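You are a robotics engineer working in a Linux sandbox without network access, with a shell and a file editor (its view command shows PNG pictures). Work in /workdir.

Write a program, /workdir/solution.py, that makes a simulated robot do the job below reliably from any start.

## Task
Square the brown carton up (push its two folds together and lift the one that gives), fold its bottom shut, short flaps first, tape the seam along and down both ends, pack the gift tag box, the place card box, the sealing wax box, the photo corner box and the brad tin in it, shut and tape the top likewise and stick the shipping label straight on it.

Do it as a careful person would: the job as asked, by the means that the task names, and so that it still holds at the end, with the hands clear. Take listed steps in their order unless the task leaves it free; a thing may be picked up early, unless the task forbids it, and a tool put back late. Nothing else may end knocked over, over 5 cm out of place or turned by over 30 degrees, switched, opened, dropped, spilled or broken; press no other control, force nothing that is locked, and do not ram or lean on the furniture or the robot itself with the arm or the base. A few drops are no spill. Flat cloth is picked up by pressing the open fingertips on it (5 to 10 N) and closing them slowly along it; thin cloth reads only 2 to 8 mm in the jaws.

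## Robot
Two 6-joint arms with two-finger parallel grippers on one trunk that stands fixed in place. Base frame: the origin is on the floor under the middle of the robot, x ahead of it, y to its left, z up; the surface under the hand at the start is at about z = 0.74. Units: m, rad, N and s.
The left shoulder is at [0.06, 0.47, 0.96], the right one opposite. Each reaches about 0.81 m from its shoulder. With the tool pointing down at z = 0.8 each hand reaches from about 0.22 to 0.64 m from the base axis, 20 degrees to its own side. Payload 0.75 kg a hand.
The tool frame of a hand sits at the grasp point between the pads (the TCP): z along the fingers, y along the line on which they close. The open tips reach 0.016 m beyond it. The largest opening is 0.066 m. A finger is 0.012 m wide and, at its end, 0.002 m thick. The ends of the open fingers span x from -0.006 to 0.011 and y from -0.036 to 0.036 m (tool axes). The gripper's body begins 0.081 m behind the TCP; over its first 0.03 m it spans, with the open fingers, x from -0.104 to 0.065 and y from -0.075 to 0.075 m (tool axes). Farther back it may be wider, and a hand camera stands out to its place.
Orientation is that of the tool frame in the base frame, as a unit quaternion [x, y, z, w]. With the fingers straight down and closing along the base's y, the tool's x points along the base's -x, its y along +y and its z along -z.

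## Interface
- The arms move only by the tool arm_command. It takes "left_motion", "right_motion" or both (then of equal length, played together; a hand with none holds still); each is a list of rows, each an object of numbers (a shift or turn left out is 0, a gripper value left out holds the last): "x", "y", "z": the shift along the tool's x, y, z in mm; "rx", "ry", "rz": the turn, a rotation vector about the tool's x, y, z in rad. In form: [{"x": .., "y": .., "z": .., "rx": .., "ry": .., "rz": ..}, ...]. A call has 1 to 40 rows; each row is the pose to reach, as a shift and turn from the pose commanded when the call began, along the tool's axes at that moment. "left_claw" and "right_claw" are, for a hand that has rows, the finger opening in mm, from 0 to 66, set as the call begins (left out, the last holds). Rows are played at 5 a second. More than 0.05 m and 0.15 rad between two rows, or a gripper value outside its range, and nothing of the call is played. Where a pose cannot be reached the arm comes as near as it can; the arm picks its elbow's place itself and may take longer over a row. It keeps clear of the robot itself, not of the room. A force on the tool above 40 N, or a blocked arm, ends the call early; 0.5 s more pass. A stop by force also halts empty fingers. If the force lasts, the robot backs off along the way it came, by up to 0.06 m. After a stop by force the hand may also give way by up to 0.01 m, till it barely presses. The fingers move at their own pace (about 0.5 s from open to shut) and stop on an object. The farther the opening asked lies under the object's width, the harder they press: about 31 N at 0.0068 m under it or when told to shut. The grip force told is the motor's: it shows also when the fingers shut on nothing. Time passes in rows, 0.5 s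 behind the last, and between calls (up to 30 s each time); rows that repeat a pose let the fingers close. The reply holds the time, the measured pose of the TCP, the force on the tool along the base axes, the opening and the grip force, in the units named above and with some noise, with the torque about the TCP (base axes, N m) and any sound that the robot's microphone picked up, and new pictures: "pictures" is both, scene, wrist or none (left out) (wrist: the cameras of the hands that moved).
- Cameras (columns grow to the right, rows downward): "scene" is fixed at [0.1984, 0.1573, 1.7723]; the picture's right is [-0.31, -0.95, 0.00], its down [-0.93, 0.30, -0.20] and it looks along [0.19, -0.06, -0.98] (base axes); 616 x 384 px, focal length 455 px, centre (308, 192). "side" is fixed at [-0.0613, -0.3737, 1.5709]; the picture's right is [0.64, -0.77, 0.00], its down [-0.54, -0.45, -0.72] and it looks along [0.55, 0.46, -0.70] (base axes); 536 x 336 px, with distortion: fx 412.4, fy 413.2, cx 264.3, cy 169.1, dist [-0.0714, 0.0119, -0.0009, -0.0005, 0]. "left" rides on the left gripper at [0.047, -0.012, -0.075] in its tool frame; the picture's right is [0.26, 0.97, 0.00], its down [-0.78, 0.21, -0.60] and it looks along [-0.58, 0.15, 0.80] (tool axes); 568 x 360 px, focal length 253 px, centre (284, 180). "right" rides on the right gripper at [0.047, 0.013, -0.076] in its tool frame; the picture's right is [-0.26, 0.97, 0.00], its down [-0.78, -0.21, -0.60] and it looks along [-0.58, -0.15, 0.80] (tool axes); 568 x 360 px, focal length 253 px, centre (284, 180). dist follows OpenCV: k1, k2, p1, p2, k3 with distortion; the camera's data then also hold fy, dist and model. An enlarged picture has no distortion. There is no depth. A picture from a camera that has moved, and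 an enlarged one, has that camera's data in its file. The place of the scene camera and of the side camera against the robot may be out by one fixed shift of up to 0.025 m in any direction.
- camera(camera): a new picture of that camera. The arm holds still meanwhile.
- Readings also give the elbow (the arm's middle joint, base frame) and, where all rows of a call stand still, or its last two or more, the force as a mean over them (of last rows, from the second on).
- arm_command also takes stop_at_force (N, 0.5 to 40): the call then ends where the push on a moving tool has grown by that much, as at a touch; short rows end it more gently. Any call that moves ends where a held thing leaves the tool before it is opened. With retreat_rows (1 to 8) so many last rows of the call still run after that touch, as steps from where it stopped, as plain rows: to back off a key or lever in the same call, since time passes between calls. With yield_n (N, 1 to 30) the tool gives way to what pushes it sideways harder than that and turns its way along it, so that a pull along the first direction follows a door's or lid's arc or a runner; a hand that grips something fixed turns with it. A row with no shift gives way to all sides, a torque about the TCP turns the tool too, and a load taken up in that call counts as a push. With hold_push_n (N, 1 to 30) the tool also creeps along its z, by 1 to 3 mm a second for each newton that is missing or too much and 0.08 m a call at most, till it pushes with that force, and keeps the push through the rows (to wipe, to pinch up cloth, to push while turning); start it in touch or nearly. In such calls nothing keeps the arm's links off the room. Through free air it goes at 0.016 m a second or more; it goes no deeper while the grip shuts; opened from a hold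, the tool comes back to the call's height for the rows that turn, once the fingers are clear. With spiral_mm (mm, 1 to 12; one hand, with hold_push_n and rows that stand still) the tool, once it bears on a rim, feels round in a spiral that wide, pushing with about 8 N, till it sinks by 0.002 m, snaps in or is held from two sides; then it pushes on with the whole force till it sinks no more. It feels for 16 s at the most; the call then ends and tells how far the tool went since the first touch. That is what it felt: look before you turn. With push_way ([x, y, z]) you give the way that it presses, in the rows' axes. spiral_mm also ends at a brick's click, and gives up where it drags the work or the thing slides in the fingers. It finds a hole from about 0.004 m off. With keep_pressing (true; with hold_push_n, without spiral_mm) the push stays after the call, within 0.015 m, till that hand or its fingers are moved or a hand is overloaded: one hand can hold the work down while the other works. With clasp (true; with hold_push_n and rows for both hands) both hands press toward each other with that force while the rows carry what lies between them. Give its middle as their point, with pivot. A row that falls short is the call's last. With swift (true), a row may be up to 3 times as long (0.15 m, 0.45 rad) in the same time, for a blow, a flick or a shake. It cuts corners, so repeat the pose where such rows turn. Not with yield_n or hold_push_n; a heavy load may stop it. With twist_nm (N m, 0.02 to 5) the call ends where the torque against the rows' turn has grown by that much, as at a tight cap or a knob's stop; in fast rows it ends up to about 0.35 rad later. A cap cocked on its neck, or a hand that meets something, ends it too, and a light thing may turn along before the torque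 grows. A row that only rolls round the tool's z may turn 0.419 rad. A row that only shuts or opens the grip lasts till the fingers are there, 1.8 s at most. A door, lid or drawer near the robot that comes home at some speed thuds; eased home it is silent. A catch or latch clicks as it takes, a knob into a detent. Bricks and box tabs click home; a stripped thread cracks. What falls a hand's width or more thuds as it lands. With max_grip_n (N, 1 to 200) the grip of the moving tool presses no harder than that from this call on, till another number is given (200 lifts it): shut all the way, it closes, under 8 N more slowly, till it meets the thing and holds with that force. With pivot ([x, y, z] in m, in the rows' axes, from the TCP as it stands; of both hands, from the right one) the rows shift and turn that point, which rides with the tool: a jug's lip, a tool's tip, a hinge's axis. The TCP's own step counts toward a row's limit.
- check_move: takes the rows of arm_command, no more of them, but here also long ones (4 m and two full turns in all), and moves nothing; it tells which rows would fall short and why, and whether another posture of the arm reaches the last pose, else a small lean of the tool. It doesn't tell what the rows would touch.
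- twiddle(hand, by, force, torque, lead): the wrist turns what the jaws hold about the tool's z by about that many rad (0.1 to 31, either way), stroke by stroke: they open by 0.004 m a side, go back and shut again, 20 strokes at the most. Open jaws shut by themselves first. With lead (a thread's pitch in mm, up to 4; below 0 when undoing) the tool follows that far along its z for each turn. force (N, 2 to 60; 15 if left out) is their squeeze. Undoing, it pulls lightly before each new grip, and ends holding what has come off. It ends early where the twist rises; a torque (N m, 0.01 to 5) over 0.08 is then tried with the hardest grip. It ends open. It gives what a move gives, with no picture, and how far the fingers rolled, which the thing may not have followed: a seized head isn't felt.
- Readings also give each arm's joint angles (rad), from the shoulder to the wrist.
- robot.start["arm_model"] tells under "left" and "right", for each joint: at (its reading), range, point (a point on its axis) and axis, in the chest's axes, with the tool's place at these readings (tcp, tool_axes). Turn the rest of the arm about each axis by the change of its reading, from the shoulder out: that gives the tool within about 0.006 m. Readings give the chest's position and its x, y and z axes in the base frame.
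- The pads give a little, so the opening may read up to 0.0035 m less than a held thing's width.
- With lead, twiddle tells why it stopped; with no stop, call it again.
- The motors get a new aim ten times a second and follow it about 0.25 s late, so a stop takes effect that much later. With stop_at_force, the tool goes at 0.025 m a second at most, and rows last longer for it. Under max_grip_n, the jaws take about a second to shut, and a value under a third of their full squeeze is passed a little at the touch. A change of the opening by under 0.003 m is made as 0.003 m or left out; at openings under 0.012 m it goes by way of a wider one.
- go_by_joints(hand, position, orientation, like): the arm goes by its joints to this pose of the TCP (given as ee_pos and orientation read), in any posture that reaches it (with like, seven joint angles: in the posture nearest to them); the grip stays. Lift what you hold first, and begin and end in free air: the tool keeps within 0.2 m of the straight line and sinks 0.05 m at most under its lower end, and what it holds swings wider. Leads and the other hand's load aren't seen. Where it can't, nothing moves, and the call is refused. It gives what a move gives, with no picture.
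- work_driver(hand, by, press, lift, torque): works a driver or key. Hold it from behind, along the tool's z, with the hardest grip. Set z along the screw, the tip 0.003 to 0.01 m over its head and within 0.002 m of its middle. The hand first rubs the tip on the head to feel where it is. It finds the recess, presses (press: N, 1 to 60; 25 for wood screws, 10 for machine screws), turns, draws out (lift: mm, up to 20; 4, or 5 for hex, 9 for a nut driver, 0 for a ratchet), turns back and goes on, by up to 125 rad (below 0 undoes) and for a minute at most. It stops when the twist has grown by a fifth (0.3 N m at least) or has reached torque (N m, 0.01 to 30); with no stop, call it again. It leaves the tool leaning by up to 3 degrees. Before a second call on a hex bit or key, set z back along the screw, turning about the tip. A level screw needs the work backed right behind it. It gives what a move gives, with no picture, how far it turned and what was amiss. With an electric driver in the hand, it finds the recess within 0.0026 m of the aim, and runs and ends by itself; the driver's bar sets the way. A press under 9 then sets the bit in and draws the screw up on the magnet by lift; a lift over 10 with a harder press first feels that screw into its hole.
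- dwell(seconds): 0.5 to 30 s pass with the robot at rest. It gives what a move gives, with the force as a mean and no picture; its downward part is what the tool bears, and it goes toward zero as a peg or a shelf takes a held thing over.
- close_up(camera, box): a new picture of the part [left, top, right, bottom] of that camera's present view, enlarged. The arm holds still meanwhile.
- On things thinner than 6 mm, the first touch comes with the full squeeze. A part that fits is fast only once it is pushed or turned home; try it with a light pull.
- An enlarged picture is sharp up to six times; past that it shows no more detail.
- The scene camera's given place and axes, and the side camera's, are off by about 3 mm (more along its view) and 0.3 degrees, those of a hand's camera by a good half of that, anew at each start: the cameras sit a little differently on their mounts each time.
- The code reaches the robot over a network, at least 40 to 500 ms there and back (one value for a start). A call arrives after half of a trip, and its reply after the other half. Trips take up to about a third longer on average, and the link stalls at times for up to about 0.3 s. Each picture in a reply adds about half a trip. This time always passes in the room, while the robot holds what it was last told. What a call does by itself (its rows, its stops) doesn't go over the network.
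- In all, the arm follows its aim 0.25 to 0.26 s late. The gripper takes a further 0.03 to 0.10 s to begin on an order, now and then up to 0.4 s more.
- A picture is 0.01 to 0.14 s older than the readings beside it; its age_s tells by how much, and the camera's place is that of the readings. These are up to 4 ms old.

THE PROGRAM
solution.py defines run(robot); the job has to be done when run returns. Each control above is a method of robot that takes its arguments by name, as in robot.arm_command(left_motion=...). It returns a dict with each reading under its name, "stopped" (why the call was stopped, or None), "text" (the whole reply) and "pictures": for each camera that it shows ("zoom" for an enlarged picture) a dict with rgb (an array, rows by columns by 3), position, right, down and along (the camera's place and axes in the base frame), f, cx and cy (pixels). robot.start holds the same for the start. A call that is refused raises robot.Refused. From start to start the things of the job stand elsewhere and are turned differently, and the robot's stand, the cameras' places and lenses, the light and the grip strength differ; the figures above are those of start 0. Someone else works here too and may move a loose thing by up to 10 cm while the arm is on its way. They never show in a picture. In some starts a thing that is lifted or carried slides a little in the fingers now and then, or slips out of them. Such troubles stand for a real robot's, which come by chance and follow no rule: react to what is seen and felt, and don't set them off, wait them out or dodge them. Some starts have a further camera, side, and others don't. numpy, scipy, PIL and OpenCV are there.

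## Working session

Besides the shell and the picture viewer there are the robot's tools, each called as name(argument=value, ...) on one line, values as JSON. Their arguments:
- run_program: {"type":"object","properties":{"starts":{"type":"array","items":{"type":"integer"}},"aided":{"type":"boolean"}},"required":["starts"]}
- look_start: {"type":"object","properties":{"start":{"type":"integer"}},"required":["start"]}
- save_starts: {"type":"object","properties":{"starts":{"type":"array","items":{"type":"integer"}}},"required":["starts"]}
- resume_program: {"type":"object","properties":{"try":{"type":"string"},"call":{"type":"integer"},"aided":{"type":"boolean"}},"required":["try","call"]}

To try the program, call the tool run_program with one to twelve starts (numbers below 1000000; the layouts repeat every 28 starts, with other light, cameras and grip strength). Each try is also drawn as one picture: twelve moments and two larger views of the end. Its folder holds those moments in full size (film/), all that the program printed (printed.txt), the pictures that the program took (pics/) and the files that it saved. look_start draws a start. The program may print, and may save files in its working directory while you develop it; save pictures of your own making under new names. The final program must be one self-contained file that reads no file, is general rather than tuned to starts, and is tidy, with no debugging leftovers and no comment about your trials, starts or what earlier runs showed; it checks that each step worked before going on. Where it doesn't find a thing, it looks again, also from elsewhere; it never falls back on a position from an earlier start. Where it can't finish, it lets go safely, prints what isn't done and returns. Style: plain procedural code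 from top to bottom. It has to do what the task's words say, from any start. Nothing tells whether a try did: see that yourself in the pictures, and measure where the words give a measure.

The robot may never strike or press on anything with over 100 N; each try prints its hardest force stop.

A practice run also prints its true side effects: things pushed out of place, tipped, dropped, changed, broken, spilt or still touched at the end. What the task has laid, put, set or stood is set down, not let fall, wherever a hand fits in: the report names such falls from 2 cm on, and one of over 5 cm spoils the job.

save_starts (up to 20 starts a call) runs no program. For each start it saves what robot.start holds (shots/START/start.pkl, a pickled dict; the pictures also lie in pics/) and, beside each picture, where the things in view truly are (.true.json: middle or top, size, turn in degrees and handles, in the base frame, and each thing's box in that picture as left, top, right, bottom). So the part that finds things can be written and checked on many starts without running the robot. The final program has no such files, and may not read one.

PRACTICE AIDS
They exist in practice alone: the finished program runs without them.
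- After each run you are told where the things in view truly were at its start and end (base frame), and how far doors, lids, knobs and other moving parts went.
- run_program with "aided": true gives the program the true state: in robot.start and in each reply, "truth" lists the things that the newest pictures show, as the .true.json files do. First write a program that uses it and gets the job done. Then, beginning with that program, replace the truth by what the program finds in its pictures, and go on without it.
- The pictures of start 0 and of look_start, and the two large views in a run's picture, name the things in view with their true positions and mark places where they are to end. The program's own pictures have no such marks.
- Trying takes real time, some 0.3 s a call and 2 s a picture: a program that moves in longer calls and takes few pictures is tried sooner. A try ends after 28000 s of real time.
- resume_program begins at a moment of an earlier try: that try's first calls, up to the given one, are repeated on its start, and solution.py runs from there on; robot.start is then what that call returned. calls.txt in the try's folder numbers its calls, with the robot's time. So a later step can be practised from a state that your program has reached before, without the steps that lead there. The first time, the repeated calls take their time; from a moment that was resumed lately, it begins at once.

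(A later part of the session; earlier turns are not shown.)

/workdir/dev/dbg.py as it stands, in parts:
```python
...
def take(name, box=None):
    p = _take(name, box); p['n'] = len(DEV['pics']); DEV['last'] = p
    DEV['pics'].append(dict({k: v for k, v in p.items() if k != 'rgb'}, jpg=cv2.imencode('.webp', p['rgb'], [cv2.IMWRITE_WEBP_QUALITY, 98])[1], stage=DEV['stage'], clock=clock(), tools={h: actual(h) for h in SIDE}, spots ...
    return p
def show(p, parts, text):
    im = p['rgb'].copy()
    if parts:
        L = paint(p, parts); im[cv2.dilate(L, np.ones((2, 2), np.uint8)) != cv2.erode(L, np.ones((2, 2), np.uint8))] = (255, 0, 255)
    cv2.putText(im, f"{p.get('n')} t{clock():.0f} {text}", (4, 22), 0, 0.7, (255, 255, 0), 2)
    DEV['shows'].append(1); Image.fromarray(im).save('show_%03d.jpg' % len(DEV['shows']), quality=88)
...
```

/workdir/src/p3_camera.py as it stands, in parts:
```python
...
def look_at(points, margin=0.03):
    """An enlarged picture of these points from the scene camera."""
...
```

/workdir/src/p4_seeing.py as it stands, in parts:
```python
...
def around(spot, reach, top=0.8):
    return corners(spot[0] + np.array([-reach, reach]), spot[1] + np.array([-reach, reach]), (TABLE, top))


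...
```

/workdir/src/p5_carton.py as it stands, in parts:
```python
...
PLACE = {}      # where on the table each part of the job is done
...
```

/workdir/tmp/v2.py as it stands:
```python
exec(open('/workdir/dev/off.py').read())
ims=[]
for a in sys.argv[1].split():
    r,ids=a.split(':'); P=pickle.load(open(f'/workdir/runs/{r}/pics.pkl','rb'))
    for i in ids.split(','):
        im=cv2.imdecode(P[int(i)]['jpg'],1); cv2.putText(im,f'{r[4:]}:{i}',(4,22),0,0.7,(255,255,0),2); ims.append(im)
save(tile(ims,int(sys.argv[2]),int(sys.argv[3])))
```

```bash
cd /workdir && ls runs/170_start150 && cat runs/170_start150/log.txt | head -60 && cat dev/dbg.py | head -150
```

```text
calls.txt
film
film.png
log.txt
marks
moves.txt
pics
pics.pkl
printed.txt
show_001.jpg
show_002.jpg
show_003.jpg
show_004.jpg
show_005.jpg
show_006.jpg
show_007.jpg
show_008.jpg
show_009.jpg
show_010.jpg
show_011.jpg
show_012.jpg
show_013.jpg
show_014.jpg
show_015.jpg
show_016.jpg
show_017.jpg
show_018.jpg
show_019.jpg
show_020.jpg
show_021.jpg
show_022.jpg
show_023.jpg
show_024.jpg
show_025.jpg
show_026.jpg
show_027.jpg
show_028.jpg
show_029.jpg
show_030.jpg
show_031.jpg
show_032.jpg
show_033.jpg
show_034.jpg
show_035.jpg
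show_036.jpg
show_037.jpg
show_038.jpg
show_039.jpg
show_040.jpg
show_041.jpg
show_042.jpg
show_043.jpg
show_044.jpg
show_045.jpg
show_046.jpg
show_047.jpg
show_048.jpg
show_049.jpg
show_050.jpg
show_051.jpg
show_052.jpg
show_053.jpg
show_054.jpg
show_055.jpg
show_056.jpg
show_057.jpg
show_058.jpg
show_059.jpg
show_060.jpg
show_061.jpg
show_062.jpg
show_063.jpg
show_064.jpg
show_065.jpg
show_066.jpg
show_067.jpg
show_068.jpg
show_069.jpg
show_070.jpg
show_071.jpg
solution.py
 121 resumed /workdir/runs/167_start150/marks/00121.4_stand_on_top.pkl 121.4
 121 MARK stand_on_top call 78 real 52
 121 turn_over inverted 0.868
 133 carton 0 lying [438  24] 97.4 [80 -1 -4  0  0] m0.88 d [0 0] 
 159 carton 1 inverted [472  -6] 88.0 [ 89 -16   1 -44   2] m0.70 d [ 27 -53] 
 159 carton 2 inverted [472  -5] 88.0 [ 90 -16   2 -44   1] m0.71 d [0 2] 
 159 carton 3 lying [457  23] 88.0 [85 -4 -5  0  1] m0.89 d [ 11 -24] 
 159 carton 3 inverted [483  -6] 87.8 [ 89  -8   1 -59   2] m0.71 d [ 37 -53] 
 159 FAILED stand_on_top stand_on_top Failed the carton did not turn over ['stand_on_top:1523']
 159 turn_over inverted 0.868
 171 carton 4 lying [457  23] 88.0 [85 -2 -5  0  1] m0.89 d [0 0] 
 198 carton 5 inverted [433  46] 89.0 [90 -3  0  0  4] m0.56 d [-13  -1] 
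 198 carton 6 lying [387 268] 88.5 [85 32 -2  1  4] m-0.02 d [-59 221] 
 198 carton 6 inverted [435  46] 89.5 [89 -1  0 -2  4] m0.53 d [-11  -1] 
 198 MARK fold_shut call 118 real 88
 210 carton 7 inverted [432  46] 88.5 [90 -4  0 -1  4] m0.56 d [-3  0] 
 228 carton 8 inverted [413 -18] 135.5 [78  0  5 -3 -7] m0.55 d [ 4 -2] 
 238 carton 9 inverted [419 -26] 135.5 [78 -1 -3 -1  6] m0.52 d [ 5 -8] 
 250 STOP arm_command stopped in row 1 (left hand): the held thing left the tool; the commanded p l [349  72 884] F[-1 -1  0] r [515 -68 888] F[-2 -3  0]
 263 carton 10 inverted [407 -19] 131.5 [88 -4 98 -2 85] m0.84 d [-12   7] 
 270 carton 11 inverted [410 -18] 131.5 [88 -2 96 -4 88] m0.83 d [2 1] 
 286 carton 12 inverted [413 -17] 131.3 [88 47 93 51 90] m0.83 d [5 2] 
 286 MARK lay_strip call 162 real 138
 286 tape gun scene 13 [ 546 -210] 2.8 m0.92
 286 tape gun scene 14 [ 546 -211] 2.8 m0.97
 286 carton 15 inverted [412 -17] 131.3 [88 46 96 50 90] m0.83 d [-1 -1] 
 296 tape gun right 16 [ 546 -212] 1.8 m0.93
 308 grip 17 F30 seat [-1.4  0.   2.   1.1] w21.8 roller [-300   39  -87]
 315 grip 19 F30 seat [ 2.7 -0.   1.2  2.5] w21.8 roller [-168   62  102]
 322 carton 21 inverted [412 -17] 131.3 [87 46 95 49 90] m0.82 d [0 0] 
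 334 grip 22 F30 seat [2.2 0.  3.4 2.3] w21.8 roller [-153    0   -7]
 341 heard: rip
 347 heard: rip
 352 grip 24 F30 seat [ 3.2 -0.   1.5  3.1] w21.8 roller [-110   -4   41]
 357 heard: rip
 365 heard: rip, rip
 369 heard: snap
 369 grip 26 F30 seat [ 1.3 -0.   2.5  2. ] w21.8 roller [-66   8  62]
 382 grip 28 F30 seat [7.2 0.  3.9 2.3] w21.8 roller [-79 146 114]
 387 grip 30 F30 seat [4.8 0.  6.  1.6] w21.8 roller [-303   40  -85]
 402 carton 32 inverted [414 -20] 131.3 [88 90 90 90 90] m0.85 d [ 4 -4] 
 402 taped scene 33 [1. 1.]
 406 taped right 34 [1. 1.]
 409 tape gun scene 35 [ 546 -205] 2.8 m0.92
 409 tape gun scene 36 [ 546 -205] 3.0 m0.96
 409 MARK turn_round call 244 real 221
 416 carton 37 inverted [414 -19] 131.0 [88 90 90 90 90] m0.85 d [0 1] 
 426 carton 38 inverted [464  24] 131.3 [86 90 92 90 86] m0.93 d [0 0] 
 435 carton 39 inverted [463  24] 130.5 [87 90 90 91 90] m0.93 d [-1 -1] 
 444 carton 40 inverted [449  45] 133.5 [87 90 90 90 90] m0.90 d [ 3 -1] 
 457 carton 41 inverted [449  45] 133.5 [87 90 90 89 90] m0.90 d [0 0] 
 469 carton 42 inverted [441  54] 40.0 [88 90 90 90 90] m0.83 d [-6 10] 
 477 carton 43 inverted [440  54] 39.5 [88 89 90 90 90] m0.82 d [-1  0] 
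 486 carton 44 inverted [446  49] -46.0 [88 88 90 90 90] m0.85 d [ 6 -3] 
 498 carton 45 inverted [445  49] -45.7 [88 90 90 90 90] m0.85 d [0 0] 
 508 carton 46 inverted [397  -1] -45.0 [88 90 90 90 90] m0.71 d [2 1] 
 518 carton 47 inverted [398   0] -45.0 [88 90 90 90 90] m0.72 d [1 0] 
 527 carton 48 inverted [410 -15] -42.5 [88 90 90 90 90] m0.77 d [-1 -1] 
 533 MARK lay_strip2 call 307 real 287
 533 tape gun scene 49 [ 546 -205] 3.5 m0.92


# ================================================================== development overlay
import pickle, os, glob, time, traceback, json
from PIL import Image
np.set_printoptions(precision=3, suppress=True, linewidth=220, legacy='1.25')
DEV = dict(calls=0, truth={}, pics=[], shows=[], t0=time.time(), stage='')
_call, _take, _fit_carton, _find, _play, _hop = call, take, fit_carton, find, play, hop
def clock(): return STATE['readings'].get('clock', 0)
def log(*a):
    with open('log.txt', 'a') as f: print('%4.0f' % clock(), *a, file=f)
    if str(a[0]) in ('FAILED', 'DONE'): print(*a)
def call(control, **k):
    DEV['calls'] += 1
    try: r = _call(control, **k)
    except STATE['robot'].Refused as e:
        DEV['calls'] -= 1; log('REFUSED', control, k.get('hand'), str(e)[:150], np.round(joints(k.get('hand', 'right')), 2), np.round(k.get('like', []), 2)); raise
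    for t in r.get('truth') or []: DEV['truth'][t['name']] = dict(t, when=DEV['calls'])
    if r.get('stopped'): log('STOP', control, r['stopped'][:75], *[f"{h[0]} {np.round(apply(actual(h), FINGERTIP) * 1000).astype(int)} F{np.round(r[h + '_wrist_force']).astype(int)}" for h in SIDE])
    elif 'short by' in r.get('text', ''): log('SHORT', [s for s in r['text'].split('\n') if 'short by' in s][0][:110])
    for s in r.get('text', '').split('\n'):
        if s.startswith('heard'): log(s[:70])
    return r
def take(name, box=None):
    p = _take(name, box); p['n'] = len(DEV['pics']); DEV['last'] = p
    DEV['pics'].append(dict({k: v for k, v in p.items() if k != 'rgb'}, jpg=cv2.imencode('.webp', p['rgb'], [cv2.IMWRITE_WEBP_QUALITY, 98])[1], stage=DEV['stage'], clock=clock(), tools={h: actual(h) for h in SIDE}, spots=dict(SPOT)))
    return p
def show(p, parts, text):
    im = p['rgb'].copy()
    if parts:
        L = paint(p, parts); im[cv2.dilate(L, np.ones((2, 2), np.uint8)) != cv2.erode(L, np.ones((2, 2), np.uint8))] = (255, 0, 255)
    cv2.putText(im, f"{p.get('n')} t{clock():.0f} {text}", (4, 22), 0, 0.7, (255, 255, 0), 2)
    DEV['shows'].append(1); Image.fromarray(im).save('show_%03d.jpg' % len(DEV['shows']), quality=88)
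def fresh(name):
    t = DEV['truth'].get(name); return t if t and t['when'] >= DEV['calls'] - 1 else None
def flaps():
    return {n.split()[2][0] + n.split()[3][0]: round(t['now']) for n, t in DEV['truth'].items() if n.endswith(('flap', 'left wall')) and fresh(n) and abs(t.get('now', 0)) > 3}
def fit_carton(pictures, stance, guess, reach, swing):
    x, m, tot = _fit_carton(pictures, stance, guess, reach, swing); t = fresh('brown carton')
    log('carton', pictures[0]['n'], stance, np.round(x[:2] * 1000).astype(int), np.round(x[2], 1), np.round(x[3:]).astype(int), 'm%.2f' % m, 'd', np.round((x - guess)[:2] * 1000).astype(int), flaps() or '')
    show(pictures[0], carton_parts(stance, x), stance); return x, m, tot
def find(name, picture, guess, reach=0.0, swing=0):
    s, m = _find(name, picture, guess, reach, swing)
    if reach < 0.1 or m < 0.45 or DEV['stage'] != 'look_round' or name in ITEMS:
        if DEV['stage'] != 'look_round' or m < 0.45 or name in ('tape gun', 'label', 'tray'):
            log(name, picture['camera'], picture['n'], np.round(s[:2] * 1000).astype(int), np.round(s[2], 1), 'm%.2f' % m)
            show(picture, [(k, apply(placed(s), q)) for k, q in shape_of(name)[0]], name)
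    return s, m
def play(paths, hold=0, **o):
    _play(paths, hold, **o)
    with open('moves.txt', 'a') as f:
        for h in paths: print('%6.1f' % clock(), DEV['calls'], h[0], np.round(apply(aim(h), FINGERTIP) * 1000).astype(int), 'err', np.round((apply(actual(h), FINGERTIP) - apply(aim(h), FINGERTIP)) * 1000, 1), 'push', np.round(ARM[h]['push'][1], 0), 'F', np.round(STATE['readings'][h + '_wrist_force']), 'w%.1f' % (width(h) * 1000), file=f)
def true_gun():
    t = DEV['truth'].get('blue tape gun')
    if not t or t['when'] < DEV['calls'] - 3: return None
    T = inverse(actual('right')); c, h = [apply(T, p) for p in (t['centre'], t['handles'][0])]
    f = lambda x: np.r_[apply(gripped(x), [0.1405, 0.0505, 0]) - c, apply(gripped(x), [0.235, 0.033, 0]) - h]
    from scipy.optimize import least_squares
    return least_squares(f, np.zeros(4)).x
_see_grip, _contrast = see_grip, contrast
_turn_over = turn_over
def turn_over(*a): log('turn_over', a[0], a[2]); _turn_over(*a)
def grip_log(tag):
    x = true_gun(); T = actual('right'); c = SPOT['carton']; F = inverse(pose(on_top(c, 0, 0, 0), rot(Z, c[2] * DEG)))
    log(tag, 'F%.0f' % STATE['readings']['right_grip_force'], 'seat', np.round(GUN['seat'], 1), 'w%.1f' % (width('right') * 1000), 'roller', np.round(apply(F, (T @ gripped(GUN['seat']))[:3, 3]) * 1000).astype(int), *([] if x is None else ['true', np.round(x, 1), np.round(apply(F, (T @ gripped(x))[:3, 3]) * 1000).astype(int)]))
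    return x
def see_grip():
    r = _see_grip(); x = grip_log('grip %d' % (len(DEV['pics']) - 2)); p = DEV['last']; show(p, gun_parts(p, actual('right') @ gripped(GUN['seat'])), 'gun')
    if x is not None: DEV['pics'][-2].update(truth=x, width=width('right'))
    return r
_fit_gun = fit_gun
def fit_gun(pictures, rest, guess, reach):
    r = _fit_gun(pictures, rest, guess, reach); DEV.setdefault('gunfits', []).append(r)
    if rest == list(GUN_RESTS)[-1]: log('fit_gun', [p['n'] for p in pictures], *[(f[2][-14:], int(f[0]), np.round(f[1] * [1000, 1000, 1]).astype(int).tolist()) for f in sorted(DEV.pop('gunfits'), key=lambda f: -f[0])[:2]])
    return r
_nudge = nudge
def nudge(hand, start, move, name): log('NUDGE', name, np.round(start * 1000).astype(int), np.round(move * 1000).astype(int)); _nudge(hand, start, move, name)
_plan_gun_move, _plan_raising = plan_gun_move, plan_raising
def plan_gun_move(t): r = _plan_gun_move(t); log('SLIDE', GUN['rest'], 'tip' * t, np.round(r[1], 2), np.round(SPOT['tape gun'] * [1000, 1000, 1]).astype(int), np.round(r[2] * [1000, 1000, 1]).astype(int)); return r
def plan_raising(spot, grip):
    r = _plan_raising(spot, grip)
    if apart(spot, GUN['place']) > 0.06 or r[1] < 0: log('SLIDE raising %.2f' % r[1], np.round(spot * [1000, 1000, 1]).astype(int))
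    return r
def watch():
    if DEV['truth']: show(look_at(apply(actual('right') @ gripped(GUN['seat']), GUN_BODY), 0.02), None, 'watch')
    grip_log('watch')
def contrast(p, places):
    c = _contrast(p, places); v = (np.linalg.norm(c, axis=1) > 0.045) & (c[:, 2] > -0.33) if p['camera'] == 'scene' else c[:, 1] < -0.13; log('taped', p['camera'], p['n'], v.mean(1))
    show(p, [(1, np.array([on_top(SPOT['carton'], a, c, u) for a, u in (places[0], places[-1]) for c in (-0.024, 0.024)]))], 'tape %s' % v.mean(1)); return c
def peek(points, text='', margin=0.03): show(look_at(np.atleast_2d(points), margin), None, text)
_settle = settle
def settle(*h):
    _settle(*h)
    if DEV['stage'] == 'stick_label' and len(ARM['right']['held']):
        p = look_at(around(label_place(SPOT['carton']), 0.09, 0.93), 0); DEV['pics'][-1].update(hover=STATE['pinch'], label=fresh('shipping label')); show(p, None, 'hover'); log('hover', p['n'], STATE['pinch'])
_fit = fit
def fit(name, pictures, guess, reach, swing):
    r = _fit(name, pictures, guess, reach, swing)
    if swing == 180:
        DEV.setdefault('fits', []).append('%s %d/%.2f' % (REST[name][-4:], r[2], r[1]))
        if REST[name] == 'on its end': log('fits', name[:5], [p['n'] for p in pictures], *DEV.pop('fits'))
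    return r
_search_thing = search_thing
def search_thing(name):
    _search_thing(name); t = DEV['truth'].get(name); log('FOUND', name, REST[name], np.round(SPOT[name] * [1000, 1000, 1]).astype(int), *([np.round(np.array(t['centre']) * 1000).astype(int), t['yaw']] if t else []))
    show(DEV['last'], [(1, apply(placed(SPOT[name]), shape_of(name)[0][0][1]))], 'FOUND ' + REST[name])
KEEP = ['REST', 'STATE', 'ARM', 'BLOCKS', 'CAMERA', 'MOUNT', 'SPOT', 'PLACE'] + [n for n in ('GUN', 'PACKED') if n in globals()]
def mark(name):
    robot = STATE.pop('robot'); os.makedirs('marks', exist_ok=True)
    for c in CAMERA.values():
        if 'whole' in c: c['whole'].pop('shares', None)
    STATE['readings'].pop('pictures', None)
    pickle.dump(({k: globals()[k] for k in KEEP}, DEV['calls']), open(f'marks/{clock():07.1f}_{name}.pkl', 'wb')); STATE['robot'] = robot
    log('MARK', name, 'call', DEV['calls'], 'real %.0f' % (time.time() - DEV['t0']))
def attempt(step):
    try: step()
    except Exception as why:
        log('FAILED', DEV['stage'], step.__name__, type(why).__name__, str(why)[:80], [f'{f.name}:{f.lineno}' for f in traceback.extract_tb(why.__traceback__)][1:]); return str(why)
def run(robot):
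    begin(robot); first = 0; names = [s.__name__ for s, _ in STEPS]; names = [n + (str(names[:i].count(n) + 1) if n in names[:i] else '') for i, n in enumerate(names)]
    if robot.start.get('clock', 1) > 0:
        fs = [f for f in glob.glob('/workdir/runs/1*/marks/*.pkl') if abs(float(os.path.basename(f)[:7]) - robot.start['clock']) < 6 and f.split('/')[3] >= '113']
        fs = glob.glob(globals().get('MARKFILE', '')) or fs
        f = min(fs, key=lambda f: sum(np.abs(np.subtract(pickle.load(open(f, 'rb'))[0]['STATE']['readings'][k], robot.start[k])).sum() * w for k, w in (('left_joint angles', 100), ('right_joint angles', 100), ('clock', 0.2))) + 0.05 * pickle.load(open(f, 'rb'))[1])
        saved, DEV['calls'] = pickle.load(open(f, 'rb')); RESUME = (0, os.path.basename(f)[8:-4])
        for k, v in saved.items(): globals()[k].update(v)
        STATE['robot'] = robot; GUN.setdefault('tries', 0); STATE.setdefault('doubts', []); STATE['readings'].update(robot.start); first = names.index(RESUME[1]) if RESUME[1] in names else int(saved['STATE'].get('next', 4)); log('resumed', f, robot.start.get('clock'))
    if 'MARKFILE' in globals():
        for h in SIDE: halted(h)
        park()
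    try:
        if 'experiment' in globals(): return experiment()
        for (step, _), name in zip(STEPS[first:], names[first:]):
            DEV['stage'] = name
            if name == UNTIL or UNTIL.isdigit() and names.index(name) >= first + int(UNTIL): break
            if name != 'calibrate': mark(name)
            for _ in range(6):
                if not attempt(step): break
                for _ in range(3):
                    if not attempt(let_go): break
            else: return
            if step.__name__ == 'calibrate': log('offsets', *[np.round(ARM[h]['offset'] / DEG, 1) for h in SIDE], 'mat', STATE['mat'])
        else: DEV['stage'] = 'end'; STATE['next'] = len(STEPS)
        mark(DEV['stage'])
        log('DONE', STATE['doubts'])
    finally:
        pickle.dump(DEV['pics'], open('pics.pkl', 'wb'))
```

```bash
cd /workdir && head -40 runs/170_start150/moves.txt; tail -n +60 runs/170_start150/log.txt | head -40; ls runs/170_start150/film; cat runs/170_start150/printed.txt | tail -30
```

```text
 132.7 83 l [423 173 988] err [-3.  -1.1 -2.2] push [0. 0. 0.] F [ 0. -0.  1.] w31.0
 132.7 83 r [ 463 -136  988] err [0.8 1.9 0.9] push [0. 0. 0.] F [-3. -2.  2.] w31.0
 135.3 85 l [425 157 868] err [-0.9 -0.2  1.9] push [0. 0. 0.] F [-6.  3.  7.] w31.0
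 135.3 85 r [ 461 -120  868] err [1.7 1.2 2. ] push [0. 0. 0.] F [-7. -3.  6.] w31.0
 136.2 86 l [425 157 868] err [ 1.2  0.4 -0.7] push [0. 0. 0.] F [-7.  1.  5.] w31.0
 136.2 86 r [ 461 -120  868] err [-0.3 -1.  -1.7] push [0. 0. 0.] F [-7. -1.  6.] w31.0
 137.1 87 r [ 461 -120  868] err [-0.1 -0.4  0. ] push [0. 0. 0.] F [  8.   2. -10.] w31.0
 139.2 88 l [430 123 868] err [10.3 11.5 -1.5] push [0. 0. 0.] F [-12.  20.  10.] w30.4
 139.2 88 r [457 -86 868] err [ 14.  -12.6   3.9] push [0. 0. 0.] F [ -7. -15.   9.] w31.7
 144.4 89 l [485 152 926] err [ 6.   9.3 -5.1] push [0. 0. 0.] F [-13.  10.   3.] w31.0
 144.4 89 r [485 -59 926] err [ 5.7 -9.1 -3.7] push [0. 0. 0.] F [-10. -12.   3.] w31.0
 147.9 90 l [485 185 860] err [ 0.9 -0.6 -0.8] push [0. 0. 0.] F [11. -4. -8.] w31.0
 147.9 90 r [485 -92 860] err [-1.9  0.2 -0.4] push [0. 0. 0.] F [10.  5. -9.] w31.0
 149.6 91 l [485 200 990] err [ 2.3  0.8 -1.1] push [0. 0. 0.] F [-1. -2. -6.] w31.0
 149.6 91 r [ 485 -107  990] err [-0.8  0.8  0.3] push [0. 0. 0.] F [ 1.  0. -7.] w31.0
 170.9 103 l [466 172 988] err [ 0.4 -0.8  1.2] push [0. 0. 0.] F [-8.  2.  4.] w31.0
 170.9 103 r [ 455 -133  988] err [-1.   0.7 -1.3] push [0. 0. 0.] F [2. 0. 4.] w31.0
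 173.4 105 l [466 156 868] err [-0.9 -1.3  1.3] push [0. 0. 0.] F [-9.  2.  7.] w31.0
 173.4 105 r [ 456 -117  868] err [1.3 2.1 2. ] push [0. 0. 0.] F [-6. -2.  6.] w31.0
 174.3 106 l [466 156 868] err [-0.4  1.2 -1.4] push [0. 0. 0.] F [-9.  2.  6.] w31.0
 174.3 106 r [ 456 -117  868] err [-0.5 -1.2 -2.8] push [0. 0. 0.] F [2. 2. 4.] w31.0
 175.2 107 l [466 156 868] err [ 1.8 -0.3  3. ] push [0. 0. 0.] F [ 1.  1. -8.] w31.0
 175.2 107 r [ 456 -117  868] err [ 0.8 -0.7 -0.6] push [0. 0. 0.] F [-2. -1. -7.] w31.0
 176.0 108 l [466 156 868] err [-0.1 -1.3 -1. ] push [0. 0. 0.] F [-9.  2.  6.] w31.0
 178.1 109 l [464 124 868] err [12.2 13.9 -1.3] push [0. 0. 0.] F [-10.  17.   8.] w30.6
 178.1 109 r [457 -86 868] err [ 11.  -11.8   4.6] push [0. 0. 0.] F [ -8. -16.   9.] w31.7
 183.4 110 l [485 152 926] err [ 4.9  8.4 -5.7] push [0. 0. 0.] F [-13.  10.   3.] w31.0
 183.4 110 r [485 -59 926] err [  7.3 -10.   -3.2] push [0. 0. 0.] F [-12. -12.   3.] w31.0
 186.8 111 l [485 185 860] err [-0.7 -1.4 -1.6] push [0. 0. 0.] F [12. -3. -9.] w31.0
 186.8 111 r [485 -92 860] err [-1.  -0.6  1. ] push [0. 0. 0.] F [11.  6. -9.] w31.0
 188.5 112 l [485 200 990] err [-0.5 -1.  -1.9] push [0. 0. 0.] F [-2. -1. -6.] w31.0
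 188.5 112 r [ 485 -107  990] err [-0.5 -0.2 -0.3] push [0. 0. 0.] F [-0.  2. -5.] w31.0
 209.8 120 l [ 360   66 1028] err [-0.3 -1.2 -0.2] push [0. 0. 0.] F [-8.  6. -2.] w40.0
 211.9 122 l [360  66 958] err [-1.9 -1.2 -1.1] push [0. 0. 0.] F [ 2. -1.  5.] w40.0
 212.9 123 l [360  66 958] err [2.1 1.3 0.6] push [0. 0. 0.] F [11. -8. -1.] w40.0
 213.7 124 l [360  66 958] err [ 0.6 -0.6  1.2] push [0. 0. 0.] F [-9.  8. -1.] w40.0
 215.0 125 l [360  66 958] err [-0.2 -1.1  0.1] push [0. 0. 0.] F [-8.  7.  1.] w2.4
 220.7 126 l [342 -55 958] err [-0.6 -0.2  0.1] push [0. 0. 0.] F [-5. 14. -2.] w2.4
 223.0 127 l [342 -55 958] err [-0.4 -1.   2.7] push [0. 0. 0.] F [-4. 13. -2.] w30.4
 224.4 128 l [ 342  -55 1028] err [-1.7 -1.7  2.3] push [0. 0. 0.] F [ 0.  0. -7.] w30.4
 533 tape gun scene 49 [ 546 -205] 3.5 m0.92
 533 tape gun scene 50 [ 546 -205] 3.0 m0.96
 533 carton 51 inverted [410 -15] 138.0 [88 90 90 90 90] m0.76 d [0 0] 
 542 tape gun right 52 [ 547 -206] 3.0 m0.93
 555 grip 53 F30 seat [-0.2  0.   0.9  0.7] w21.8 roller [-283   77  -84]
 561 grip 55 F30 seat [ 1.8 -0.   0.1  3.1] w21.8 roller [-161   83  105]
 568 carton 57 inverted [410 -15] 138.0 [88 90 90 90 90] m0.78 d [0 0] 
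 581 grip 58 F30 seat [0.4 0.  1.  1.7] w21.8 roller [-153    4   -5]
 586 heard: rip
 591 heard: rip
 597 grip 60 F30 seat [ 0.1 -0.   1.9  2.4] w21.8 roller [-109    0   36]
 601 heard: rip
 610 heard: rip, rip
 614 heard: snap
 614 grip 62 F30 seat [-1.6 -0.   1.3  1.5] w21.8 roller [-68   4  63]
 628 grip 64 F30 seat [5.3 0.  2.  3.1] w21.8 roller [-67 157 116]
 634 grip 66 F30 seat [ 2.9 -0.   3.6  1.4] w21.8 roller [-298   76  -83]
 648 carton 68 inverted [412 -16] 138.0 [88 90 90 90 90] m0.77 d [ 3 -1] 
 648 taped scene 69 [1. 1.]
 652 taped right 70 [1. 1.]
 655 tape gun scene 71 [ 547 -210] 2.5 m0.92
 655 tape gun scene 72 [ 547 -211] 2.5 m0.97
 655 MARK stand_upright call 388 real 371
 662 carton 73 inverted [413 -16] 138.5 [88 90 90 90 90] m0.77 d [1 0] 
 672 carton 74 inverted [459  34] 138.0 [86 90 90 92 86] m0.89 d [ 1 -1] 
 679 carton 75 inverted [460  35] 138.0 [87 90 90 90 92] m0.90 d [0 0] 
 688 carton 76 inverted [446  43] 140.3 [88 90 90 90 89] m0.83 d [ 0 -4] 
 700 carton 77 inverted [446  43] 140.3 [88 90 90 90 90] m0.83 d [0 0] 
 710 carton 78 inverted [440  44] 92.8 [87 90 90 85 90] m0.90 d [-6 -3] 
 715 turn_over on its side 0.864
 726 carton 79 inverted [439  44] 92.5 [87 90 90 86 90] m0.90 d [0 0] 
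 750 carton 80 on its side [469  44] 90.0 [92 -8 -2  0  1] m0.87 d [23 -2] 
 750 turn_over upright 0.851
 760 carton 81 on its side [469  44] 90.0 [92 -9 -2  0  1] m0.87 d [0 0] 
 785 carton 82 upright [449  46] 89.8 [92  0  0 -7  0] m0.83 d [ 3 -1] 
 785 MARK pack call 449 real 442
 785 DONE []
00_0s.png
01_35s.png
02_59s.png
03_93s.png
04_133s.png
05_173s.png
06_245s.png
07_311s.png
08_444s.png
09_610s.png
10_678s.png
11_786s.png
FAILED stand_on_top stand_on_top Failed the carton did not turn over ['stand_on_top:1523']
DONE []
```

```bash
cd /workdir && python3 tmp/v2.py "170_start150:1,2,4,5,6" 3 520; sed -n 1,40p runs/167_start150/log.txt
```

```text
  66 offsets [-0.5  0.1 -0.3  1.7 -1.6 -1.1] [ 0.3  0.2 -0.  -1.  -0.4  1.3] mat [0.59  0.052]
  66 MARK look_round call 43 real 47
  66 tape gun scene 15 [ 546 -211] 2.8 m0.98
  66 label scene 17 [ 571 -382] -16.0 m0.70
  66 carton 19 flat [503  39] 93.0 [90  0  0  0  0] m0.98 d [-48 -13] 
  66 carton 20 flat [503  38] 93.0 [90  0  0  0  0] m0.98 d [ 0 -1] 
  66 MARK square_up call 50 real 54
  66 carton 21 flat [502  39] 92.8 [90  0  0  0  0] m0.98 d [0 1] 
  80 carton 22 flat [502  38] 92.8 [90  0  0  0  0] m0.61 d [ 0 -1] 
  87 carton 23 flat [443  33] 97.6 [90  0  0  0  0] m0.59 d [8 2] 
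  92 carton 24 flat [443  35] 97.6 [90  0  0  0  0] m0.88 d [0 2] 
 121 carton 25 lying [438  25] 97.4 [80 -3 -5  0  0] m0.88 d [ -5 -12] 
 121 carton 25 lying [438  36] 96.9 [71 -9  0  0 -2] m0.83 d [-5 -1] 
 121 carton 25 lying [437  42] 96.9 [66 -9  0  0 -2] m0.78 d [-6  5] 
 121 carton 25 lying [437  43] 96.9 [65 -7  1  1 -2] m0.77 d [-6  7] 
 121 MARK stand_on_top call 78 real 88
 127 carton 26 lying [438  24] 97.4 [80 -3 -5  0  0] m0.87 d [0 0] 
 137 carton 27 lying [439  24] 97.4 [80 -3 -4  0  1] m0.88 d [  3 -21] 
 141 carton 28 lying [438  24] 97.4 [80 -3 -3  0  0] m0.88 d [0 0] 
 151 carton 29 lying [439  24] 97.4 [80 -3 -4  0  1] m0.88 d [  3 -21] 
 156 carton 30 lying [438  24] 97.4 [80 -3 -3  0  0] m0.88 d [0 0] 
 166 carton 31 lying [439  24] 97.4 [80 -3 -3  0  1] m0.88 d [  3 -21] 
 178 carton 32 lying [438  25] 97.4 [80 -2 -5  0 -1] m0.87 d [0 1] 
 204 carton 33 inverted [489   2] 90.0 [ 89 -16   1 -45   1] m0.73 d [ 43 -44] 
 204 carton 34 inverted [489   4] 90.0 [ 89 -16   2 -45   1] m0.73 d [0 2] 
 204 carton 35 lying [474  32] 90.0 [85 -5 -1  0  1] m0.91 d [ 29 -15] 
 204 carton 35 inverted [493 -16] 86.0 [ 69 -15 -17 -61   2] m0.64 d [ 47 -63] 
 204 FAILED stand_on_top stand_on_top Failed the carton did not turn over ['stand_on_top:1506']
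 217 carton 36 lying [474  32] 89.8 [85 -6  1  0  0] m0.92 d [0 0] 
 223 FAILED stand_on_top stand_on_top Failed something is in the way beside the carton ['stand_on_top:1501', 'turn_over:1460']
 246 carton 37 lying [474  32] 89.8 [85 -6  1  0  0] m0.92 d [0 0] 
 272 carton 38 inverted [477 -21] 89.2 [ 86 -16  -7 -44   2] m0.70 d [ 31 -67] 
 272 carton 39 inverted [489 -12] 90.0 [ 77  -8  -1 -67   3] m0.74 d [12  8] 
 272 carton 40 lying [461  16] 90.0 [85 -3 -8  0  0] m0.90 d [ 16 -31] 
 272 carton 40 inverted [489 -12] 90.0 [ 77  -8   0 -67   2] m0.75 d [ 44 -58] 
 272 FAILED stand_on_top stand_on_top Failed the carton did not turn over ['stand_on_top:1506']
 278 carton 41 lying [461  16] 90.0 [85 -1 -7  0  1] m0.90 d [0 0] 
 288 carton 42 lying [461  20] 89.5 [85 -4 -5  0 -1] m0.90 d [  0 -27] 
 293 carton 43 lying [461  20] 89.5 [85 -4 -5  0  0] m0.90 d [0 0] 
 303 carton 44 lying [461  20] 89.5 [85 -4 -3  0 -1] m0.90 d [  0 -26] 
```

```bash
cd /workdir && grep -h FAILED runs/16[267]_start*/log.txt | sed -E 's/^ *[0-9]+ FAILED //; s/\[.*//' | cut -c1-110 | sort | uniq -c | sort -rn; grep -l "did not turn over" runs/1[4-7]*/log.txt
```

```text
     36 pack let_go Failed a joint of the left arm would come to its end 
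     10 pack pack Failed the sealing wax box is not to be seen 
      6 stand_on_top stand_on_top Failed something is in the way beside the carton 
      3 lay_strip3 let_go Failed stopped (right hand): the force on the tool passed its limit at 40 N (the readin 
      2 stand_on_top stand_on_top Failed the carton did not turn over 
      2 pack pack Failed the left hand cannot reach into the carton 
      2 pack pack Failed a joint of the left arm would come to its end 
      2 lay_strip3 lay_strip Failed the tape gun has slid in the hand 
      2 fold_shut2 fold_shut Failed the carton keeps being moved 
      1 pack pack Failed stopped in row 3 (left hand): the force on the tool passed its limit at 40 N (th 
      1 lay_strip3 lay_strip Failed there is no room for a hand beside the tape gun 
      1 lay_strip3 lay_strip Failed the tape gun has left the hand 
      1 lay_strip3 lay_strip Failed the right hand cannot reach 
      1 lay_strip3 lay_strip Failed the right arm found no way 
      1 lay_strip3 lay_strip Failed the hand has missed the handle of the tape gun 
      1 lay_strip3 lay_strip Failed stopped in row 1 (right hand): the force on the tool passed its limit at 40 N (t 
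      1 lay_strip3 lay_strip Failed stopped (right hand): the force on the tool passed its limit at 40 N (the readin 
      1 lay_strip3 lay_strip Failed a joint of the left arm would come to its end 
runs/145_start63/log.txt
runs/167_start150/log.txt
runs/170_start150/log.txt
```

View /workdir/tmp/a.png

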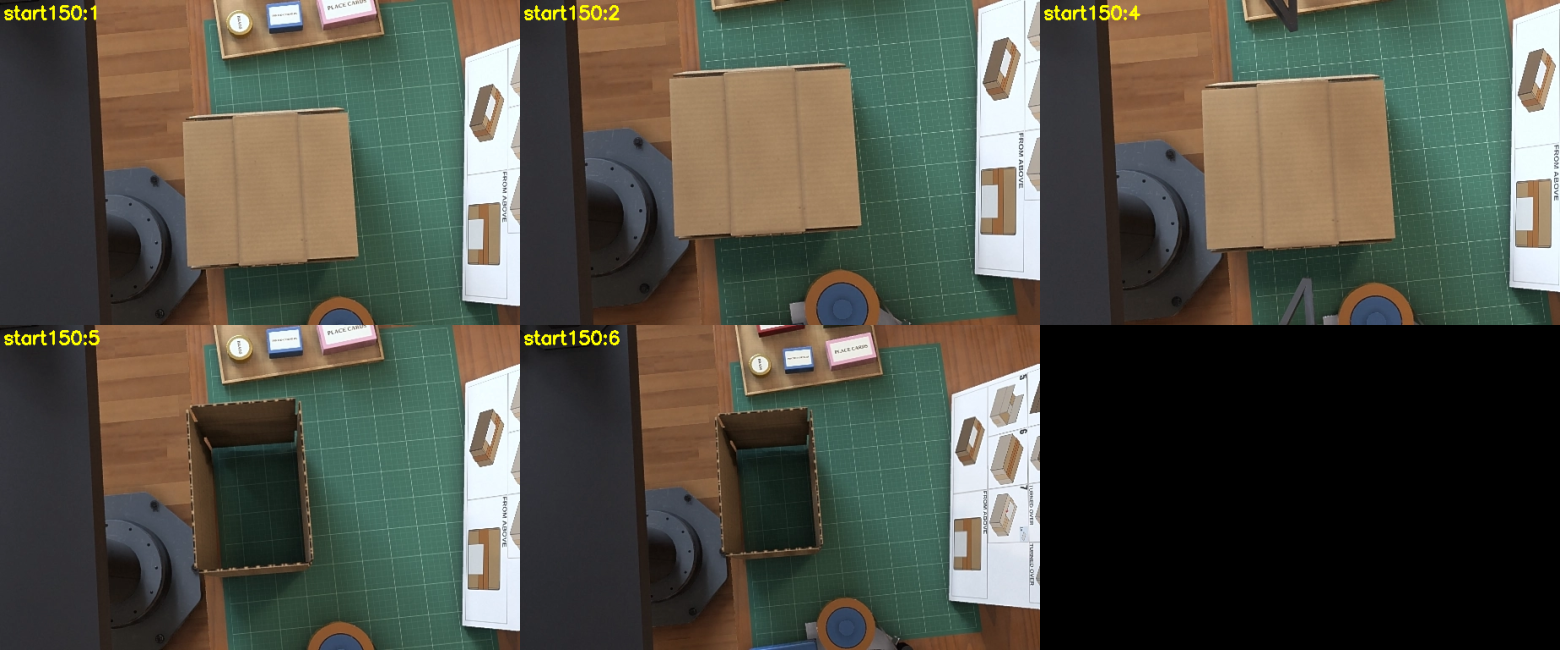

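```bash
cd /workdir && cat > tmp/extra.py <<'EOF'
_go = go
def go(step=0.03, turn=0.1, hold=0, **ways):
    if step == 0.015 and len(ways) == 2 and isinstance(ways['left'], list) and len(ways['left']) == 19:
        for a, b in ((0, 1), (1, 7), (7, 13), (13, 19)):
            _go(step, left=ways['left'][a:b], right=ways['right'][a:b])
            for n in ('scene', 'right', 'left'):
                show(take(n) if n != 'scene' else look_at(around(PLACE['middle'], 0.24, 0.97), 0), None, 'turn %d' % b)
        return
    _go(step, turn, hold, **ways)
EOF
./mk 1
```

```text
(no output)
```

resume_program(try="167_start150", call=77)

```text
start 150: the program ran to its end; ended at 209 s after 71 calls; force stops 0; side effects: none; picture: runs/171_start150/film.png
truly, at the start (base frame, m): brown carton middle [0.494, 0.116, 0.742], turned -87.0 degrees; gift tag box middle [0.609, 0.429, 0.759], turned -90.0 degrees; brown carton inside top [0.452, 0.114, 0.818], turned -87.0 degrees; place card box middle [0.615, 0.34, 0.76], turned -84.0 degrees; sealing wax box middle [0.474, 0.421, 0.757], turned -84.0 degrees; photo corner box middle [0.505, 0.333, 0.758], turned -90.0 degrees; brad tin middle [0.425, 0.328, 0.756], turned -87.0 degrees; shipping label middle [0.566, -0.38, 0.815], turned -105.0 degrees; brown carton back bottom flap middle [0.415, -0.038, 0.751], turned to 0.0 degrees (shut 90.0, open 0.0); brown carton front bottom flap middle [0.408, 0.112, 0.742], turned to 0.0 degrees (shut 90.0, open 0.0); brown carton left bottom flap middle [0.41, 0.147, 0.748], turned to 0.0 degrees (shut 90.0, open 0.0); brown carton back wall middle [0.501, -0.034, 0.751], turned to 178.0 degrees (shut 90.0, open 0.0); order tray middle [0.527, 0.379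, 0.745], turned -87.0 degrees; brown carton left wall middle [0.493, 0.151, 0.748], turned to 2.0 degrees (shut 90.0, open 0.0); blue tape gun middle [0.506, -0.221, 0.769], turned 3.0 degrees; brown carton left top flap middle [0.575, 0.155, 0.748], turned to 0.0 degrees (shut 90.0, open 0.0)
truly, at the end (base frame, m): brown carton middle [0.352, 0.048, 0.864], turned -89.0 degrees; gift tag box middle [0.609, 0.429, 0.759], turned -90.0 degrees; brown carton inside top [0.428, 0.048, 0.906], turned -89.0 degrees; place card box middle [0.615, 0.34, 0.76], turned -84.0 degrees; sealing wax box middle [0.474, 0.421, 0.757], turned -84.0 degrees; photo corner box middle [0.505, 0.333, 0.758], turned -90.0 degrees; brad tin middle [0.425, 0.328, 0.756], turned -87.0 degrees; shipping label middle [0.566, -0.38, 0.815], turned -105.0 degrees
truly, parts that move: brown carton back bottom flap turns from 90 (shut) to 0 (open) degrees: 0 at the start, 0 to 0 on the way, 0 at the end; brown carton front bottom flap turns from 90 (shut) to 0 (open) degrees: 0 at the start, 0 to 0.2 on the way, 0.2 at the end; brown carton left bottom flap turns from 90 (shut) to 0 (open) degrees: 0 at the start, 0 to 0 on the way, -0 at the end; brown carton back wall turns from 90 (shut) to 0 (open) degrees: 178 at the start, 88.7 to 178 on the way, 91.4 at the end; brown carton left wall turns from 90 (shut) to 0 (open) degrees: 2 at the start, 2 to 91.3 on the way, 88.6 at the end; brown carton left top flap turns from 90 (shut) to 0 (open) degrees: 0 at the start, 0 to 0 on the way, -0 at the end; brown carton back top flap turns from 90 (shut) to 0 (open) degrees: 0.1 at the start, 0.1 to 0.1 on the way, 0.1 at the end; brown carton front top flap turns from 90 (shut) to 0 (open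) degrees: 0 at the start, 0 to 1.2 on the way, 1.2 at the end
FAILED stand_on_top stand_on_top Failed the carton did not turn over ['stand_on_top:1523']
DONE []
```

```bash
cd /workdir && python3 tmp/v2.py "171_start150:1,2,3,4,5,6,7,8,9,10,11,12" 3 480; sed -n 7,20p runs/171_start150/moves.txt
```

```text
 137.2 87 r [ 461 -120  868] err [-1.6 -0.3 -0.2] push [0. 0. 0.] F [ 7.  2. -9.] w31.0
 138.1 88 r [ 461 -120  868] err [1.7 1.5 1.8] push [0. 0. 0.] F [-2. -2. -6.] w31.0
 140.2 89 l [430 123 868] err [ 9.9 10.5 -0.6] push [0. 0. 0.] F [-12.  19.  10.] w30.4
 140.2 89 r [457 -86 868] err [ 17.5 -11.7   5.6] push [0. 0. 0.] F [ -6. -16.   8.] w31.7
 141.9 90 l [430 123 930] err [ 7.1  8.3 -3.4] push [0. 0. 0.] F [ 8.  8. -9.] w31.0
 141.9 90 r [457 -86 930] err [12.1 -9.  -3.3] push [0. 0. 0.] F [ 12.  -7. -10.] w31.2
 144.5 94 l [449 133 928] err [ 6.1  8.4 -3.5] push [0. 0. 0.] F [-6. 11. -4.] w31.0
 144.5 94 r [467 -77 928] err [11.  -9.4 -2.4] push [0. 0. 0.] F [  1. -10.  -8.] w31.2
 147.1 98 l [468 142 927] err [ 6.3  9.4 -5.2] push [0. 0. 0.] F [-12.  11.   4.] w31.0
 147.1 98 r [477 -68 927] err [ 8.1 -8.8 -2.7] push [0. 0. 0.] F [-10. -14.   4.] w31.2
 149.8 102 l [485 152 926] err [ 6.6 10.4 -5.4] push [0. 0. 0.] F [-10.  11.   4.] w31.0
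 149.8 102 r [485 -59 926] err [ 7.1 -8.6 -3.1] push [0. 0. 0.] F [-10. -15.   4.] w31.0
 154.0 106 l [485 185 860] err [-1.1 -1.2 -1.9] push [0. 0. 0.] F [12. -2. -8.] w31.0
 154.0 106 r [485 -92 860] err [-1.6  1.6  1. ] push [0. 0. 0.] F [11.  5. -8.] w31.0
```

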